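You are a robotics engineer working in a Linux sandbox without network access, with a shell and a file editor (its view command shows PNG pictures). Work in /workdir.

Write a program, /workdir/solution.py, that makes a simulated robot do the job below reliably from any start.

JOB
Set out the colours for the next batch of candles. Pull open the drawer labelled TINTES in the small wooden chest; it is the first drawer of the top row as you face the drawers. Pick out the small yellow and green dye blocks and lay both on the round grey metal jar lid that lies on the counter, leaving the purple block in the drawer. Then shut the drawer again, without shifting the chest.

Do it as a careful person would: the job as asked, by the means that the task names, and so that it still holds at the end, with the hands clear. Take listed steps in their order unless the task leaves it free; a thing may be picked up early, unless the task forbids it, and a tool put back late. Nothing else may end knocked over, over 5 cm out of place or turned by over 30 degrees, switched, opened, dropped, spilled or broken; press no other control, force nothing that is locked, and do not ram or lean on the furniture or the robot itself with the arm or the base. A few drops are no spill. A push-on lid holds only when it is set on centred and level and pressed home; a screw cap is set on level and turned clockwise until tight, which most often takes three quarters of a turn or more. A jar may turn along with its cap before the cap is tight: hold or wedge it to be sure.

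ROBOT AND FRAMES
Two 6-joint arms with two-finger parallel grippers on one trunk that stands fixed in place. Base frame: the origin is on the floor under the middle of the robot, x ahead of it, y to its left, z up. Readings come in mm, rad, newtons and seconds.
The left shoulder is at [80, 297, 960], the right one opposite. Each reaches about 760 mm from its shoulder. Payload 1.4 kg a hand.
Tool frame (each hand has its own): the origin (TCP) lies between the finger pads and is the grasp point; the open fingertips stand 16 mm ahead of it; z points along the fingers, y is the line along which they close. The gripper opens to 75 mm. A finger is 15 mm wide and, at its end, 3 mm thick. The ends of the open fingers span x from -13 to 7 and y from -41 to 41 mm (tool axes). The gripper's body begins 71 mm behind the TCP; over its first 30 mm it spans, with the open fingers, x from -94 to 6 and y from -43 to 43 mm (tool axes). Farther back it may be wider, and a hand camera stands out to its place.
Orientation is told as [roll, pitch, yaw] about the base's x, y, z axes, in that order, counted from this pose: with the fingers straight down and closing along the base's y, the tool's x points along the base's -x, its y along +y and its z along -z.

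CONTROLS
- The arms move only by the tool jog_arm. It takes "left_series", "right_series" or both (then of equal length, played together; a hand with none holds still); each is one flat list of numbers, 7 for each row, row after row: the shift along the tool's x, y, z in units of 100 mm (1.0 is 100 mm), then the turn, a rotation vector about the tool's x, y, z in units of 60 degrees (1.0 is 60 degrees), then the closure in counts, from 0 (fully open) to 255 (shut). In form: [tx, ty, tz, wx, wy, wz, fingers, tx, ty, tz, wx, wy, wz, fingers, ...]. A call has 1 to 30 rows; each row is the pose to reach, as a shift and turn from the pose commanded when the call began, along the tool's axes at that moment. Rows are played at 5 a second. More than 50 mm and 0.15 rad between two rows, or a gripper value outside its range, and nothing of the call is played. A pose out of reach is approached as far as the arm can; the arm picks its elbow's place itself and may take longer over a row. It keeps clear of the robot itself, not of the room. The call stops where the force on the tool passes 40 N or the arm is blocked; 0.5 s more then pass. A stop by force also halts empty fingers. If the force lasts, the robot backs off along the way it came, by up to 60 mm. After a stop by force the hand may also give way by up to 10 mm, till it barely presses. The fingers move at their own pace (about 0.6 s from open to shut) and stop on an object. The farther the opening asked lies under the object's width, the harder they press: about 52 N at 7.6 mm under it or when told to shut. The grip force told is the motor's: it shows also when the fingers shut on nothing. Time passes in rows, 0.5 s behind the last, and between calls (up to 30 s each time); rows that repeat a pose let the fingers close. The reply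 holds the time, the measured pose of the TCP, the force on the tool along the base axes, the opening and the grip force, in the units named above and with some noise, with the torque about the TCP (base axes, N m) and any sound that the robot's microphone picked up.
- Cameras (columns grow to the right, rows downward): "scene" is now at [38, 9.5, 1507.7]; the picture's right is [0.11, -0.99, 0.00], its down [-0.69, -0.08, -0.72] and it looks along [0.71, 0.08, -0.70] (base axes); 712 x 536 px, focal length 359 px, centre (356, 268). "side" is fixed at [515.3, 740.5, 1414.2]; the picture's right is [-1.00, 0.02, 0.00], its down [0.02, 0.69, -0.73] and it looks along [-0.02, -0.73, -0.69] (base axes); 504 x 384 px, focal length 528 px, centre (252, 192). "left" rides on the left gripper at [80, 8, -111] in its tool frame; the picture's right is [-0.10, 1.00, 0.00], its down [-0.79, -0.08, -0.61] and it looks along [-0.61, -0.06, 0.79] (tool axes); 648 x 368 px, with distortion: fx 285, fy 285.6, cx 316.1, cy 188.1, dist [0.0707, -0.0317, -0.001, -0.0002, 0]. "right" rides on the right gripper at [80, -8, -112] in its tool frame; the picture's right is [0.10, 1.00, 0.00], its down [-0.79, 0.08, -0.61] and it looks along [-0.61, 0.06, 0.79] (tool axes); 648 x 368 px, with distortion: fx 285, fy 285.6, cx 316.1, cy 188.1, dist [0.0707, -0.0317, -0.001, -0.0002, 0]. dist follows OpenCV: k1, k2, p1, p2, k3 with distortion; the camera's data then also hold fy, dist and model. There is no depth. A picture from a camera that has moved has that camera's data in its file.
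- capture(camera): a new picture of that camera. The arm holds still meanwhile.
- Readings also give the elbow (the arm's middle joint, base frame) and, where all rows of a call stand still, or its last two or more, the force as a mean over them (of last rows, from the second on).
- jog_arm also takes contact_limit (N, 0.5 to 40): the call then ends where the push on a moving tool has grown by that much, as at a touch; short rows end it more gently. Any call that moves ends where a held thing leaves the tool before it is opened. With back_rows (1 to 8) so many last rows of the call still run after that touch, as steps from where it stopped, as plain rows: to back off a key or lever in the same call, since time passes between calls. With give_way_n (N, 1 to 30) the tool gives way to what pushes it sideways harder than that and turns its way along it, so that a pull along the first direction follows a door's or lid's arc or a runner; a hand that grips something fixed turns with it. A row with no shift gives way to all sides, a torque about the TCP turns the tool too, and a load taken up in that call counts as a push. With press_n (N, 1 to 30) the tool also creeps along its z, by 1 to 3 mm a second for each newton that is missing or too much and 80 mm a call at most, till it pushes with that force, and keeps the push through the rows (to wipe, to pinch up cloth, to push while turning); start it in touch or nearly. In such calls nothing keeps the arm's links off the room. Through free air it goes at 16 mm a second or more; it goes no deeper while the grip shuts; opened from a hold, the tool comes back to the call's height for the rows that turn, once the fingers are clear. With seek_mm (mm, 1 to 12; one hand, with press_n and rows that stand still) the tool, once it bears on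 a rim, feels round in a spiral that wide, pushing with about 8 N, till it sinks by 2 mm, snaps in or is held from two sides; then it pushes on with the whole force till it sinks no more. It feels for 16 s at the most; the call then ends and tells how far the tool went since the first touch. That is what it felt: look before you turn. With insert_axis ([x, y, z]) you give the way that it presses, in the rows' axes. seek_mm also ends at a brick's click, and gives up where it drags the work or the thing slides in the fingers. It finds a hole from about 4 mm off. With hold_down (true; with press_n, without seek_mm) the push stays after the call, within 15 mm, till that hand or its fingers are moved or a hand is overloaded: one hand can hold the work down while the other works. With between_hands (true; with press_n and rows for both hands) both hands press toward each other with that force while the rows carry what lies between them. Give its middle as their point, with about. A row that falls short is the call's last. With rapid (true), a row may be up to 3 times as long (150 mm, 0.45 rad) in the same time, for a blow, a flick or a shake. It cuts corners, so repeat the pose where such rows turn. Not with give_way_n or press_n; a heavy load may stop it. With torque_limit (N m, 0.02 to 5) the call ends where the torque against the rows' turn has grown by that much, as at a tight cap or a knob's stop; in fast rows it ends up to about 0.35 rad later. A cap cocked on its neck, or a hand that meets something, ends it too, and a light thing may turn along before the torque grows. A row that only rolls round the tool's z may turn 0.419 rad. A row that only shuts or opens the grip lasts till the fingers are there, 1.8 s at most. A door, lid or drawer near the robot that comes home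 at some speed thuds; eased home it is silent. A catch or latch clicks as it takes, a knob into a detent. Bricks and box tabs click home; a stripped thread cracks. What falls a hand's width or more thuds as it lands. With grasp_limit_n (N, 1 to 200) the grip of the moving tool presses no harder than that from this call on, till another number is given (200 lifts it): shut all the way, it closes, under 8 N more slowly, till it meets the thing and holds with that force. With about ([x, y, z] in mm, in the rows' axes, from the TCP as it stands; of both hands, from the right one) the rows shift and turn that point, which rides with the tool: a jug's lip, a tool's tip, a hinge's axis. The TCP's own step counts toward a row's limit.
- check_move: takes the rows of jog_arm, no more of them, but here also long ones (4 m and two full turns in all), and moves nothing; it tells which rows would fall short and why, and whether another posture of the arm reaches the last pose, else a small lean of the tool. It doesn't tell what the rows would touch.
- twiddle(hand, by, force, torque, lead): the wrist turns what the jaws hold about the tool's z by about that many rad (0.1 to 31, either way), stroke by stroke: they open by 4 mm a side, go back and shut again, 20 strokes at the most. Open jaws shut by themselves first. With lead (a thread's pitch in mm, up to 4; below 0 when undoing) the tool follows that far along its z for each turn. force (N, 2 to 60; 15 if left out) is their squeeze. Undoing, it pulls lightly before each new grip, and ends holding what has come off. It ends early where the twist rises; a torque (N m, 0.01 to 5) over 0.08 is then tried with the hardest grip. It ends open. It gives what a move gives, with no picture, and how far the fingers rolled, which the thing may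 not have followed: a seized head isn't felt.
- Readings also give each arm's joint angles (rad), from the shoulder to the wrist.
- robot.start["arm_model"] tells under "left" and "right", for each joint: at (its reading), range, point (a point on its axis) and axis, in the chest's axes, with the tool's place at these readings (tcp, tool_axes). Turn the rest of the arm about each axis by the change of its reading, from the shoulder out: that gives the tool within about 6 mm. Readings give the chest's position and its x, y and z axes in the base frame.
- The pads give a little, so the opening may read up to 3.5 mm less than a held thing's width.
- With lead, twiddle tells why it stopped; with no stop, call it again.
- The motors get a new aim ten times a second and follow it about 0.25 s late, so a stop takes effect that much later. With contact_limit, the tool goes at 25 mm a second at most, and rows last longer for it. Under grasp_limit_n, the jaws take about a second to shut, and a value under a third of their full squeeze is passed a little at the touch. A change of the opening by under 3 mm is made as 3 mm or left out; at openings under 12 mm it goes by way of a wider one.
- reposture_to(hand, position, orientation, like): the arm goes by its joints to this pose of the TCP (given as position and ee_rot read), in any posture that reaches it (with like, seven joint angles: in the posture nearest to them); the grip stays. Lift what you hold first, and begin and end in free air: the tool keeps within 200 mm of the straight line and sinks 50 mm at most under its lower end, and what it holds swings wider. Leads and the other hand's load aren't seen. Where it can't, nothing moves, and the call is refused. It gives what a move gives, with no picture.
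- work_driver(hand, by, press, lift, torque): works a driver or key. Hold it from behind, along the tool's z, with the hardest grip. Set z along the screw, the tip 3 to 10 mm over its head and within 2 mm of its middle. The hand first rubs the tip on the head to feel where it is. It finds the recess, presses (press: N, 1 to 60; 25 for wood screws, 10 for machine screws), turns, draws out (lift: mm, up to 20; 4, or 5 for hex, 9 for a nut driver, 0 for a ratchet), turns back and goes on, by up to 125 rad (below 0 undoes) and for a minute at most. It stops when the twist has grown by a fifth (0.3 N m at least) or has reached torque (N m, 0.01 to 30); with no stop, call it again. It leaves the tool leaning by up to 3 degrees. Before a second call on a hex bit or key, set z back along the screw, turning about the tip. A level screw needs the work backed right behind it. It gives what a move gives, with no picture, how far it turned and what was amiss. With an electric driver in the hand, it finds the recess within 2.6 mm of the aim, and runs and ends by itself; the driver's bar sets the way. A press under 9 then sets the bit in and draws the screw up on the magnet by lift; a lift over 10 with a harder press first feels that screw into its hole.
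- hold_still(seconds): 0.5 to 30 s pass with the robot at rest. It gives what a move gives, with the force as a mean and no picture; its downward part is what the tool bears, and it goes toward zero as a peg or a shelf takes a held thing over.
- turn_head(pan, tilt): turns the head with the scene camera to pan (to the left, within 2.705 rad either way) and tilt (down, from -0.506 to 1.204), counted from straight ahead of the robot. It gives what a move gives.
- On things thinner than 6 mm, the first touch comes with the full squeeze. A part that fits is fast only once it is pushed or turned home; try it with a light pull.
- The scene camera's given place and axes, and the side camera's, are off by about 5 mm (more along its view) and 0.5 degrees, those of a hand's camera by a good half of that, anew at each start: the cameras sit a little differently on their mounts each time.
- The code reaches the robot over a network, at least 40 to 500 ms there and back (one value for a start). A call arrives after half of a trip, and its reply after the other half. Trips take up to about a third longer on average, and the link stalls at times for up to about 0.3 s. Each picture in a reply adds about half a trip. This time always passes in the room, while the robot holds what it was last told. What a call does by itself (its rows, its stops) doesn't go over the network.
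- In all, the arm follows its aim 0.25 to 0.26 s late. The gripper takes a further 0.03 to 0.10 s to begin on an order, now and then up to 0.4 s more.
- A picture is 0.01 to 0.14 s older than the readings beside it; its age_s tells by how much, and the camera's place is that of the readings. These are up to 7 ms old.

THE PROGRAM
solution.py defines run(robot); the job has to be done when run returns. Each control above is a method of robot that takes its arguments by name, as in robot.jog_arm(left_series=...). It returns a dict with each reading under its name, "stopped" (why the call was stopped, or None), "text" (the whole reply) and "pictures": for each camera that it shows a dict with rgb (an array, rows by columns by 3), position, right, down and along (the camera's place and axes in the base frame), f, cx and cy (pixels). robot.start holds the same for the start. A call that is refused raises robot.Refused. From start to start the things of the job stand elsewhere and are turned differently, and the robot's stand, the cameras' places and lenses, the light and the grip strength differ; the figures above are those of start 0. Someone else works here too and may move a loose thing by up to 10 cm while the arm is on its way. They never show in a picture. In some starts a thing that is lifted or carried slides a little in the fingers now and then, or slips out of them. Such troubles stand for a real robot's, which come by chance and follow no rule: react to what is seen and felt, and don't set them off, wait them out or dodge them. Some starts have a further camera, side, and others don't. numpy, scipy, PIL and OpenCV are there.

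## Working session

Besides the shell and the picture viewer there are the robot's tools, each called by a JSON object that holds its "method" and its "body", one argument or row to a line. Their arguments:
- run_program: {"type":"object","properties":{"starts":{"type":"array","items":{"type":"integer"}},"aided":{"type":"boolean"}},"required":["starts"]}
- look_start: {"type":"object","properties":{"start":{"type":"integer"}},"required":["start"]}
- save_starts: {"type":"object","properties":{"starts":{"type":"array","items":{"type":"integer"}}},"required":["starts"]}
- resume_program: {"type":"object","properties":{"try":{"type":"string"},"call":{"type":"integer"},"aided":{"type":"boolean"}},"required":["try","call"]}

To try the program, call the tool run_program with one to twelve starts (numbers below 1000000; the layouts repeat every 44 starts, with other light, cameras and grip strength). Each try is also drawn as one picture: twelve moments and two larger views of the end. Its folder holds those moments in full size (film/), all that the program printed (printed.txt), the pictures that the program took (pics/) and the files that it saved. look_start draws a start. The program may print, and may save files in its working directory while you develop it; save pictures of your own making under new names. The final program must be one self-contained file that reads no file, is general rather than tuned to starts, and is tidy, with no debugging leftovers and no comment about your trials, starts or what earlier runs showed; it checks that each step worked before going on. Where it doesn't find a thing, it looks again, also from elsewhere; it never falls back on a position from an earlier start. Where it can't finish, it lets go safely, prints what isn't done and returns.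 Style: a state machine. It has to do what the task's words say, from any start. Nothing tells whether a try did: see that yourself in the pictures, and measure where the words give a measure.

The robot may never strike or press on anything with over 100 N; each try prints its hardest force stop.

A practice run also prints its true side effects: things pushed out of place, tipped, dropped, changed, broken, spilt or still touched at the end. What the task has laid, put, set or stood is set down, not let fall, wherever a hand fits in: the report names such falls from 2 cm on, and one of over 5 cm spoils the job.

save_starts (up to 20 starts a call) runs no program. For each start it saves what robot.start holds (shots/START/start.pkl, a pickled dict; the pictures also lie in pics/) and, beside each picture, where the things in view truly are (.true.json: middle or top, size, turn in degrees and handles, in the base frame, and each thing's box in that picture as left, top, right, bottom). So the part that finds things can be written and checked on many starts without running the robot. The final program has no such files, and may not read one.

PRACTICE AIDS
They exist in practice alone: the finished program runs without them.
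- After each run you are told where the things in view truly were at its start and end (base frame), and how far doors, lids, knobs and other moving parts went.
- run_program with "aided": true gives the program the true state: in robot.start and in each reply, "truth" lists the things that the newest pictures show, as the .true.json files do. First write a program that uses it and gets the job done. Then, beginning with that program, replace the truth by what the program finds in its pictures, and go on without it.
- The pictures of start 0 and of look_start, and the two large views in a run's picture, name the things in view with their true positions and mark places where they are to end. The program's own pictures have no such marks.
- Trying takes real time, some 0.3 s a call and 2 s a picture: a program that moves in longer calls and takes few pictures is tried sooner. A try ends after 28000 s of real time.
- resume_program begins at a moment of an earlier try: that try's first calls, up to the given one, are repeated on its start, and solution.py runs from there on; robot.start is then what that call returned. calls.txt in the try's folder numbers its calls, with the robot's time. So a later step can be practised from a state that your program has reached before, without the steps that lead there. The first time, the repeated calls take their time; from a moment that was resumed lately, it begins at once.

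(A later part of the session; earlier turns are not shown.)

```bash
cd /workdir && ls src && wc -l src/* && cat src/f_room.py
```

```text
a_base.py
b_chest.py
c_hand.py
d_things.py
e_chain.py
f_room.py
g_arm.py
h_plan.py
i_job.py
z_debug.py
  129 src/a_base.py
  201 src/b_chest.py
   62 src/c_hand.py
  169 src/d_things.py
   43 src/e_chain.py
  199 src/f_room.py
  221 src/g_arm.py
  282 src/h_plan.py
  393 src/i_job.py
  100 src/z_debug.py
 1799 total


class Solid:
    """A box, or an upright cylinder, about the origin of its pose."""

    def __init__(self, pose, size, cylinder=False):
        self.pose, self.size, self.cylinder = pose, np.array(size, float), cylinder

    @classmethod
    def between(cls, low, high, frame=Pose(np.zeros(3), np.eye(3))):
        return cls(Pose(frame.outward(np.add(low, high) / 2), frame.R), np.subtract(high, low))

    def corners(self):
        return self.pose.outward(CORNERS * self.size)

    def top(self):
        return self.pose.p[2] + self.size[2] / 2

    def foot(self):
        return self.pose.p - UP * self.size[2] / 2

    def distance(self, points):
        x, y, z = np.abs(np.float32(self.pose.R.T) @ np.float32(points - self.pose.p).reshape(-1, 3).T)
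        if self.cylinder:
            x, y = np.hypot(x, y), 0 * y
        x, y, z = (v - float(s) / 2 for v, s in zip((x, y, z), self.size))
        outside = np.sqrt(x.clip(0) ** 2 + y.clip(0) ** 2 + z.clip(0) ** 2)
        return (outside + np.maximum(np.maximum(x, y), z).clip(None, 0)).reshape(np.shape(points)[:-1])


ROBOT_TABLE = Solid.between([-400, -600, 0], [163, 600, 846])
ROBOT_PARTS = [ROBOT_TABLE, Solid(Pose([0, 0, 1200], np.eye(3)), [110, 110, 900], True)]
ROBOT_PARTS += [Solid(Pose(base - 60 * UP, np.eye(3)), [130, 130, 220], True) for base in ARM_BASE.values()]


def mask_table(view):
    """Marks the pixels that the robot's own table hides."""
    rows, columns = view.free.shape
    uv = np.dstack(np.meshgrid(np.arange(0, columns, 4), np.arange(0, rows, 4))) + 1.5
    low, high = ROBOT_TABLE.corners()[[0, -1], None]
    met = cast(view.pose.p, view.rays(uv).reshape(-1, 3), low + COUNTER_Z * UP, high + [14, 0, 7])[1]
    view.free = view.free * cv2.resize(np.float32(met < 0).reshape(uv.shape[:2]), (columns, rows))


def clearance(points, radii, solids):
    """For each set of spheres, the least distance to any of the solids, counted up to 60 mm."""
    least = np.full(points.shape[:-2], 60.0)
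    flat = points.reshape(-1, 3)
    if len(flat):
        low, high = flat.min(0) - 100, flat.max(0) + 100
        for solid in solids:
            corners = solid.corners()
            if (corners.max(0) > low).all() and (corners.min(0) < high).all():
                least = np.minimum(least, (solid.distance(points) - radii).min(-1))
    return least


class Room:
    """What has been seen of the chest, its drawer, the lid, the blocks and the bare counter (base frame)."""

    def __init__(self):
        self.chest = self.lid = self.bare = None
        self.opening, self.opening_spread = 0.0, 1.0
        self.blocks = {}
        self.counter = level_grid([550, 0, COUNTER_Z], [340, 480], 4.0)

    def drawer(self):
        """The frame at the middle of the front end of the drawer's floor."""
        return self.chest @ Pose([-self.opening, DRAWER_Y, DRAWER_FLOOR], np.eye(3))

    def in_drawer(self, point):
        x, y, z = self.drawer().inward(point)
        return 0 < x < 140 and abs(y) < DRAWER_HALF and 0 < z < 20

    def on_lid(self, point):
        return np.linalg.norm((point - self.lid)[:2]) < LID_RADIUS - 9 and point[2] > self.lid[2]

    def slide_drawer(self, opening, spread):
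        for block in self.blocks.values():
            if self.in_drawer(block.pose.p):
                block.pose = block.pose.shifted(self.chest.R[:, 0] * (self.opening - opening))
        self.opening, self.opening_spread = opening, spread

    def solids(self, knob=True):
        """Everything fixed that a hand must keep clear of."""
        found = ROBOT_PARTS + [Solid.between([163, -900, 0], [1200, 900, COUNTER_Z])]
        if self.chest is not None:
            found += [Solid.between(low, high, self.chest) for low, high in zip(*chest_boxes(self.opening, knob))]
        if self.lid is not None:
            size = [2 * LID_RADIUS, 2 * LID_RADIUS, LID_HEIGHT]
            found.append(Solid(Pose(self.lid - UP * LID_HEIGHT / 2, np.eye(3)), size, True))
        return found

    def solids_over(self, foot):
        """The same, with whatever bears a block at `foot` sunk out of the fingertips' way."""
        return [Solid(solid.pose.shifted(-14 * UP), solid.size, solid.cylinder)
                if solid.distance(foot - UP) < 8 and abs(solid.top() - foot[2]) < 8 else solid
                for solid in self.solids()]

    def hidden(self, eye, points):
        """Which points the chest hides from the eye."""
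        origin, boxes = self.chest.inward(eye), chest_boxes(self.opening)
        rays = self.chest.inward(points).reshape(-1, 3) - origin
        first = np.concatenate([cast(origin, unit(rays[i:i + 8000]), *boxes)[0] for i in range(0, len(rays), 8000)])
        return (first < np.linalg.norm(rays, axis=1) - 0.5).reshape(np.shape(points)[:-1])

    def shown_in(self, view):
        return lambda points: view.sees(view.project(points)) & ~self.hidden(view.pose.p, points)

    def bare_margin(self, points):
        """How far the plain counter runs on round the places under these points."""
        cells = (points[..., :2] - self.counter[0, 0, :2]) / (self.counter[1, 1] - self.counter[0, 0])[:2]
        return sample(self.bare, cells[..., ::-1])

    def see_chest(self, view):
        """Finds the chest in a picture of the scene camera, whose pose is then told by the chest's."""
        def best_match(guesses):
            return max((match_from_afar(view, guess, self.opening) for guess in guesses), key=lambda m: m.count)

        mask_table(view)
        match = None if self.chest is None else best_match([self.chest])
        if match is None or match.share < 0.6:
            match = best_match(search_chest(view, self.opening))
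        match = match_from_afar(view, view.pose @ match.pose.inverse(), search_opening(view, match.pose))
        if match.share < 0.7 or match.count < 180:
            return False
        seen = view.pose @ match.pose.inverse()
        ray = seen.p - view.pose.p
        chest = Pose(seen.p + ray * (COUNTER_Z - seen.p[2]) / ray[2],
                     turn(UP * np.arctan2(seen.R[1, 0], seen.R[0, 0])))
        if self.chest is None or np.abs(self.chest.way_to(chest) * [1, 1, 1, 0, 0, 300]).max() > 12:
            self.chest, self.blocks = chest, {}
        view.pose = self.chest @ match.pose
        if abs(match.opening - self.opening) > 2.5:
            self.slide_drawer(max(match.opening, 0.0), 1.5)
        return True

    def see_lid(self, view, near=None, within=0):
        """Finds the lid near a place, or anywhere on the counter in a picture of the scene camera."""
        shown, anywhere = self.shown_in(view), near is None
        centre, half = (self.counter.mean((0, 1)), [300, 380]) if anywhere else (near, within)
        found = []
        for level in COUNTER_Z + LID_HEIGHT + np.array([0] if anywhere else [-6, -3, 0, 3, 6]):
            rough, score = search_lid(view, np.r_[centre[:2], level], half, shown)
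            found.append((score, *fit_lid(view, rough, 1.0 if anywhere else 3.0, shown)))
        score, top, share = max(found, key=lambda item: item[0] + item[2])
        if score < (0.42 if share > 0.75 else 0.5):
            return False
        for block in self.blocks.values():
            if self.lid is not None and self.on_lid(block.pose.p):
                block.pose = block.pose.shifted(top - self.lid)
        self.lid = top
        if anywhere:
            bare = bare_counter(view, self.counter, top, shown)
            step = np.linalg.norm(self.counter[1, 0] - self.counter[0, 0])
            self.bare = cv2.distanceTransform(np.uint8(bare), cv2.DIST_L2, 5) * step
        return True

    def floors(self, near, within):
        """Grids on the surfaces where a block can lie, each with the points of it that count."""
        in_drawer = level_grid([66, 0, 0], [63, DRAWER_HALF], 1.5)
        on_lid, on_counter = level_grid(self.lid, 54, 1.5), level_grid(np.r_[near[:2], COUNTER_Z], within + 20, 2.0)
        found = [(self.drawer().outward(in_drawer), (in_drawer[..., 0] > 8) & (np.abs(in_drawer[..., 1]) < 39)),
                 (on_lid, np.linalg.norm(on_lid - self.lid, axis=-1) < LID_RADIUS),
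                 (on_counter, np.linalg.norm((on_counter - self.lid)[..., :2], axis=-1) > LID_RADIUS + 3),
                 (self.chest.outward(level_grid([75, 0, CHEST_BOX[1][2]], [75, 165], 2.0)), True)]
        found = [(grid, counts & (np.linalg.norm((grid - near)[..., :2], axis=-1) < within)) for grid, counts in found]
        return [(grid, counts) for grid, counts in found if counts.any()]

    def spot_block(self, view, colour, near, within, ruled_out=()):
        """The likeliest foot of this block near a place, and how clearly it shows."""
        found = []
        for grid, counts in self.floors(near, within):
            for place in ruled_out:
                counts = counts & (np.linalg.norm(grid - place, axis=-1) > 25)
            found.append(search_block(view, colour, grid, counts, self.shown_in(view)))
        return max(found, key=lambda item: item[1])

    def see_block(self, view, colour, foot):
        """Notes the block's pose if it lies near `foot` in full view."""
        shown = self.shown_in(view)
        pose, size, fill = fit_block(view, colour, foot, shown)
        if pose is None or fill < 0.5 or shown(Solid(pose, size).corners()[1::2]).mean() < 0.7:
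            return False
        self.blocks[colour] = Solid(pose, size)
        return True

    def follow_block(self, view, colour):
        """Corrects a known block's place, only sideways if the view grazes it; tells whether it may still be there."""
        known = self.blocks[colour]
        if not self.see_block(view, colour, known.foot()):
            in_view = self.shown_in(view)(known.corners()[1::2]).all()
            return not in_view or self.spot_block(view, colour, known.pose.p, 12)[1] > 0.25
        sight = unit(known.pose.p - view.pose.p)
        if sight[2] > -0.55:
            side = unit(np.cross(UP, sight))
            shift = side * (side @ (self.blocks[colour].pose.p - known.pose.p))
            self.blocks[colour] = Solid(known.pose.shifted(shift), known.size)
        return True
```

```bash
cd /workdir && cat src/i_job.py
```

```text
WANTED = ("green", "yellow")
OPEN, SHUT = 97.0, 1.0  # the drawer's travel ends at 100 mm
HEAD_POSES = [(0.0, 0.95), (0.3, 0.85), (-0.3, 0.85)]
KNOB_FORCE, BLOCK_FORCE = 15, 30
PATIENCE, MOST_STEPS = 15, 90


class State(Enum):
    FIND_THINGS = auto()
    OPEN_DRAWER = auto()
    FIND_BLOCK = auto()
    PICK_BLOCK = auto()
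    FREE_BLOCK = auto()
    LAY_BLOCK = auto()
    FIND_LID = auto()
    SHUT_DRAWER = auto()
    CHECK_JOB = auto()
    RECOVER = auto()
    GIVE_UP = auto()
    END = auto()


class Job:
    """The state machine: each state is the method of its name, which checks its work and returns the next state."""

    def __init__(self, robot):
        self.link, self.room = Link(robot), Room()
        self.arms = [Arm(self.link, self.room, side) for side in ARM_BASE]
        self.arm, self.colour = self.arms[0], WANTED[0]
        self.laid, self.fallen, self.lost_at = set(), set(), {}
        self.setbacks, self.doubted, self.lid_stayed, self.broken_off = Counter(), False, False, None

    def run(self):
        state, steps = State.FIND_THINGS, 0
        while state is not State.END:
            steps += 1
            if sum(self.setbacks.values()) > PATIENCE or steps > MOST_STEPS:
                state = State.GIVE_UP
            state = self.attempt(getattr(self, state.name.lower()))

    def attempt(self, step):
        """Runs a step. A setback, or a picture in which nothing can be fitted, leads to RECOVER."""
        try:
            return step()
        except (Setback, ValueError) as trouble:
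            self.note(trouble, getattr(trouble, "weight", 1))
            return State.RECOVER

    def note(self, trouble, weight=1):
        print(f"Setback: {trouble}")
        self.setbacks[self.colour] += weight

    def next_state(self):
        if self.arm.held is not None:
            return State.LAY_BLOCK
        missing = [colour for colour in WANTED if colour not in self.laid]
        if not missing:
            return State.SHUT_DRAWER if self.room.opening > SHUT else State.CHECK_JOB
        self.colour = min(missing, key=lambda colour: self.setbacks[colour] // 4)
        block = self.room.blocks.get(self.colour)
        outside = block is not None and not self.room.in_drawer(block.pose.p)
        return State.FIND_BLOCK if outside or self.room.opening > OPEN - 6 else State.OPEN_DRAWER

    # States

    def find_things(self):
        self.park()
        self.look_from_head()
        for arm in self.arms:
            if arm.view is None:
                try:
                    arm.look()
                except Setback:
                    continue
        return self.next_state()

    def open_drawer(self):
        self.slide_drawer(OPEN)
        return self.next_state()

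    def find_block(self):
        room, colour = self.room, self.colour
        for view, near, within in self.views_of(colour):
            if np.linalg.norm(near - room.lid) < 60:
                room.see_lid(view, room.lid, 20)
            foot, score = room.spot_block(view, colour, near, within)
            found = score > 0.35 and room.see_block(view, colour, foot)
            if score > 0.35 and not found:
                view = self.survey(level_grid(foot + UP * BLOCK_HEIGHT, 12, 6))
                found = room.see_block(view, colour, room.spot_block(view, colour, foot, 30)[0])
            if found:
                break
        else:
            room.blocks.pop(colour, None)
            raise Setback(f"the {colour} block is nowhere to be seen", weight=3)
        block = room.blocks[colour]
        if room.on_lid(block.pose.p) and colour not in self.fallen:
            self.laid.add(colour)
            return self.next_state()
        for other in ("green", "yellow", "purple"):
            if other != colour:
                foot, score = room.spot_block(view, other, block.pose.p, 70)
                if score > 0.5 and not room.see_block(view, other, foot) and other not in room.blocks:
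                    room.blocks[other] = Solid(Pose(foot + UP * BLOCK_HEIGHT / 2, np.eye(3)), FLAT)
        return State.PICK_BLOCK

    def pick_block(self):
        room, colour = self.room, self.colour
        plan = plan_pick(self.arms, room, colour)
        if room.in_drawer(room.blocks[colour].pose.p) and room.opening < OPEN - (3 if plan is None else 6):
            return State.OPEN_DRAWER
        self.fallen.discard(colour)
        if plan is None:
            return State.FREE_BLOCK
        arm, goal = plan.arm, self.approach_block(plan)
        if goal is None:
            return State.FIND_BLOCK
        arm.touch_down(goal)
        arm.grip(0, BLOCK_FORCE)
        room.opening_spread = 2.0
        if not 5 < arm.gap() < BLOCK_WIDTH + 1.5:
            arm.grip(plan.gap)
            self.back_out()
            self.note(f"the fingers missed the {colour} block")
            return State.FIND_BLOCK
        arm.held = held_as(room.blocks.pop(colour), arm.pose())
        self.back_out()
        self.check_hold()
        return State.LAY_BLOCK

    def free_block(self):
        room, colour = self.room, self.colour
        if room.on_lid(room.blocks[colour].pose.p):
            return State.FIND_BLOCK
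        plan, stroke = plan_drag(self.arms, room, colour)
        goal = self.approach_block(plan)
        if goal is not None:
            stroke = stroke.shifted(goal.p - stroke.p[0] - 3 * TOUCH * UP)
            plan.arm.follow(stroke[0], GENTLE)
            plan.arm.follow(stroke[1:], GENTLE)
            block = room.blocks[colour]
            block.pose, room.opening_spread = block.pose.shifted((stroke.p[-1] - stroke.p[0]) * [0.5, 0.5, 0]), 3.0
            self.back_out()
        return State.FIND_BLOCK

    def lay_block(self):
        room, arm = self.room, self.arm
        plan, planned = plan_laying(arm, room, lid_spots(room)), room.lid

        def track(view):
            expected = room.shown_in(view)(planned + LID_RADIUS * circle(16)).mean() > 0.6 and not self.lid_stayed
            return room.lid - planned if room.see_lid(view, planned, 26) or not expected else None

        by_other = min(lid_placings(other, room)[1].min(initial=np.inf) for other in self.arms)
        if plan is None or plan.cost > by_other + HAND_OVER + 2.5:
            self.lay_on_counter()
        elif not self.set_down(plan, track):
            return State.FIND_LID
        self.lid_stayed = False
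        return self.next_state()

    def find_lid(self):
        room, before = self.room, self.room.lid
        if not room.see_lid(self.arm.look(), before, 130):
            if not room.see_lid(self.survey(before + 110 * circle(8)), before, 130):
                self.park()
                self.look_from_head()
        self.lid_stayed = np.linalg.norm(room.lid - before) < 6
        return self.next_state()

    def shut_drawer(self):
        self.slide_drawer(0.0)
        return self.next_state()

    def check_job(self):
        room = self.room
        self.park()
        view = self.look_from_head()
        unseen = {colour for colour in WANTED if room.spot_block(view, colour, room.lid, LID_RADIUS - 5)[1] < 0.3}
        if unseen and not self.doubted:
            self.laid, self.doubted = self.laid - unseen, True
            return self.next_state()
        if room.opening > SHUT + 2:
            return State.SHUT_DRAWER
        print("Done: the yellow and the green block lie on the lid, and the drawer is shut.")
        return State.END

    def recover(self):
        arm, room = self.arm, self.room
        if arm.held is not None and arm.gap() < 5:
            arm.held, self.lost_at[self.colour] = None, arm.pose().p
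            self.fallen.add(self.colour)
        if arm.held is None and arm.fingers == 255:
            arm.grip(max(arm.gap(), BLOCK_WIDTH) + LET_GO)
        if room.chest is not None:
            self.back_out()
        return State.FIND_THINGS

    def give_up(self):
        def empty_hand():
            if self.arm.held is not None:
                self.lay_on_counter()

        def shut_drawer():
            if self.arm.held is None and self.room.opening > SHUT + 2:
                self.slide_drawer(0.0)

        for step in (self.recover, empty_hand, shut_drawer, self.recover, self.park):
            self.attempt(step)
        left = [f"the {colour} block is not on the lid" for colour in WANTED if colour not in self.laid]
        left += ["the drawer is not shut"] * int(self.room.opening > SHUT + 2)
        print("Not done:", "; ".join(left) or "the last check")
        return State.END

    # Looking

    def look_from_head(self):
        """Finds the chest and the lid with the scene camera, turning the head until both are seen."""
        missing = "chest"
        for pan, tilt in HEAD_POSES:
            self.link.call("turn_head", pan=pan, tilt=tilt)
            view = self.link.picture("scene")
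            if self.room.see_chest(view):
                missing = "lid"
                if self.room.see_lid(view):
                    return view
        raise Setback(f"the scene camera does not find the {missing}")

    def survey(self, points):
        arm, tool = plan_view([self.arm] if self.arm.held else self.arms, self.room, points.reshape(-1, 3))
        self.travel(arm, tool)
        return arm.look()

    def views_of(self, colour):
        """Views in which the block may show, the likeliest first, each with where to search it."""
        room = self.room
        if colour in room.blocks:
            block = room.blocks[colour]
            if room.on_lid(block.pose.p) and np.linalg.norm(self.arm.pose().p - room.lid) < 110:
                yield self.arm.look(), block.pose.p, 25
            yield self.survey(level_grid(block.foot() + UP * BLOCK_HEIGHT, 20, 8)), block.pose.p, 70
        if colour not in self.lost_at or room.in_drawer(np.r_[self.lost_at[colour][:2], room.drawer().p[2] + 1]):
            yield from self.views_of_drawer()
        self.park()
        view, near, tried = self.look_from_head(), self.lost_at.get(colour, room.lid), []
        for within in (150, 420, 420):
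            foot, score = room.spot_block(view, colour, near, within, tried)
            if score > 0.2:
                tried.append(foot)
                yield self.survey(level_grid(foot + UP * BLOCK_HEIGHT, 20, 8)), foot, 70
        yield from self.views_of_drawer()
        for place in (near, room.lid, room.chest.outward([-50, DRAWER_Y, 0]), room.chest.outward([75, 215, 0])):
            yield self.survey(level_grid(np.r_[place[:2], COUNTER_Z + BLOCK_HEIGHT], 60, 20)), place, 160

    def views_of_drawer(self):
        room = self.room
        unseen = room.drawer().outward(level_grid([60, 0, BLOCK_HEIGHT], [44, 32], 8).reshape(-1, 3))
        for _ in range(3):
            if len(unseen) > 3 and room.opening > 50:
                view = self.survey(unseen)
                yield view, room.drawer().outward([60, 0, 0]), 75
                unseen = unseen[~room.shown_in(view)(unseen)]

    # Moving

    def travel(self, arm, goal):
        """Takes one arm through free air, after the other has made room."""
        other = self.arms[arm is self.arms[0]]
        if goal is not PARK[arm.side]:
            self.park([other])
        self.arm = arm if other.held is None else other
        in_the_way = Solid(other.pose().shifted([20, 0, 110]), [230, 130, 260])
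        arm.glide(route(arm, goal, self.room.solids() + [in_the_way]), SWIFT)

    def park(self, arms=None):
        for arm in arms or sorted(self.arms, key=lambda arm: arm is not self.arm):
            if np.linalg.norm(arm.pose().p - PARK[arm.side].p) > 30:
                self.travel(arm, PARK[arm.side])

    def approach(self, plan, track, last_stops):
        """Goes in along the plan's way by stops (step, tolerance), looking and correcting at each. `track` tells from
        a view how far the goal has moved, or None. Returns the goal, or None with the hand back in free air."""
        arm, way, shift = plan.arm, plan.way, np.zeros(3)
        if arm.held is None:
            arm.grip(plan.gap)
        self.travel(arm, way[-1])
        here = len(way.p) - 1
        for stop, tolerance in [(here, 8.0)] + [(8, 5.0)] * (here > 12) + last_stops:
            if stop < here:
                arm.follow(way[stop:here][::-1].shifted(shift), STEADY if stop > 2 else GENTLE)
            here = stop
            for _ in range(3):
                arm.settle(way[stop].shifted(shift), tolerance / 2)
                shift = track(arm.look())
                if shift is None or np.linalg.norm(shift) > 14 or not arm.reaches(way.shifted(shift), -0.05).all():
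                    return self.back_out()
                if arm.miss(way[stop].shifted(shift)) < tolerance:
                    break
            if arm.miss(way[stop].shifted(shift)) > tolerance + 3:
                raise Setback(f"the {arm.side} hand does not get where it should")
        return way[0].shifted(shift)

    def approach_block(self, plan):
        """Approaches the block, following it in the pictures unless it was found anew where they had lost it."""
        room, colour = self.room, self.colour
        planned = room.blocks[colour].pose.p
        stayed = self.broken_off is not None and np.linalg.norm(planned - self.broken_off) < 4

        def track(view):
            return room.blocks[colour].pose.p - planned if stayed or room.follow_block(view, colour) else None

        goal = self.approach(plan, track, [(3, 2.0), (1, 2.0)])
        self.broken_off = planned if goal is None else None
        return goal

    def back_out(self):
        """Brings the hand out into free air, unless it is there already."""
        arm, room = self.arm, self.room
        solids = room.solids() + list(room.blocks.values())
        if arm.clearance(arm.pose(), arm.gap(), solids, arm.held) < CLEAR - 4:
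            way = way_out(arm, arm.pose(), arm.gap(), solids, arm.held)
            if way is None:
                arm.glide(arm.joints() + np.radians([0, -8, 0, 0, 0, 0]), STEADY)
            else:
                arm.follow(way[1:], STEADY)

    def slide_drawer(self, opening):
        """Takes the knob, slides the drawer to this opening by stages that are checked in pictures, and lets go."""
        room, inward = self.room, self.room.chest.R[:, 0]
        plan, planned = plan_knob(self.arms, room, opening), room.opening
        if plan is None:
            raise Setback("no hand can reach the knob")
        arm = plan.arm
        if self.approach(plan, lambda view: inward * (planned - room.opening), [(3, 2.0), (0, 2.0)]) is None:
            return
        arm.grip(0, KNOB_FORCE)
        if not 11 < arm.gap() < 21:
            raise Setback("the fingers missed the knob")
        rail, drag = arm.pose(), 0.0
        goal, tolerance = (opening, 2.0) if opening else (-0.4, SHUT)
        for _ in range(6):
            left = goal - room.opening
            if abs(left) < tolerance or opening and left < 0:
                break
            far, before = abs(left) > 14, arm.pose().p
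            stroke = np.sign(left) * ((min(abs(left) - 8, 48) if far else abs(left)) + drag)
            rail = rail.shifted(inward * ((before - rail.p) @ inward))
            arm.follow(rail.shifted(-np.linspace(0, stroke, 6)[1:, None] * inward), STEADY if far else GENTLE / 2)
            gone = (before - arm.pose().p) @ inward
            drag = np.clip(abs(stroke) - abs(gone), 0, 7)
            room.slide_drawer(room.opening + gone, 2.0)
            arm.look()
            if arm.gap() < 11:
                raise Setback("the drawer did not follow the hand")
        arm.grip(KNOB_GAP)
        self.back_out()
        arm.look()

    def check_hold(self):
        if self.arm.gap() < 5:
            raise Setback(f"the {self.colour} block has slipped out of the fingers")

    def lay_on_counter(self):
        """Lays the held block where either arm can take it."""
        for spot in hand_over_spots(self.arms, self.room):
            plan = plan_laying(self.arm, self.room, spot[None])
            if plan is not None and self.set_down(plan, lambda view: np.zeros(3)):
                return
        raise Setback(f"there is no place for the {self.colour} block")

    def set_down(self, plan, track):
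        """Brings the held block down as planned and lets go of it; tells whether it got there."""
        arm, room = self.arm, self.room
        goal = self.approach(plan, track, [(3, 4.0)])
        if goal is None:
            return False
        arm.touch_down(goal)
        self.check_hold()
        pose = arm.pose() @ arm.held.pose
        arm.grip(plan.gap)
        arm.held, self.lost_at[self.colour], level = None, pose.p, COUNTER_Z
        if room.on_lid(pose.p):
            self.laid, level = set(), room.lid[2]
        room.blocks[self.colour] = Solid(Pose(np.r_[pose.p[:2], level + BLOCK_HEIGHT / 2],
                                              turn(UP * np.arctan2(pose.R[1, 0], pose.R[0, 0]))), FLAT)
        self.back_out()
        return True


def run(robot):
    Job(robot).run()
```

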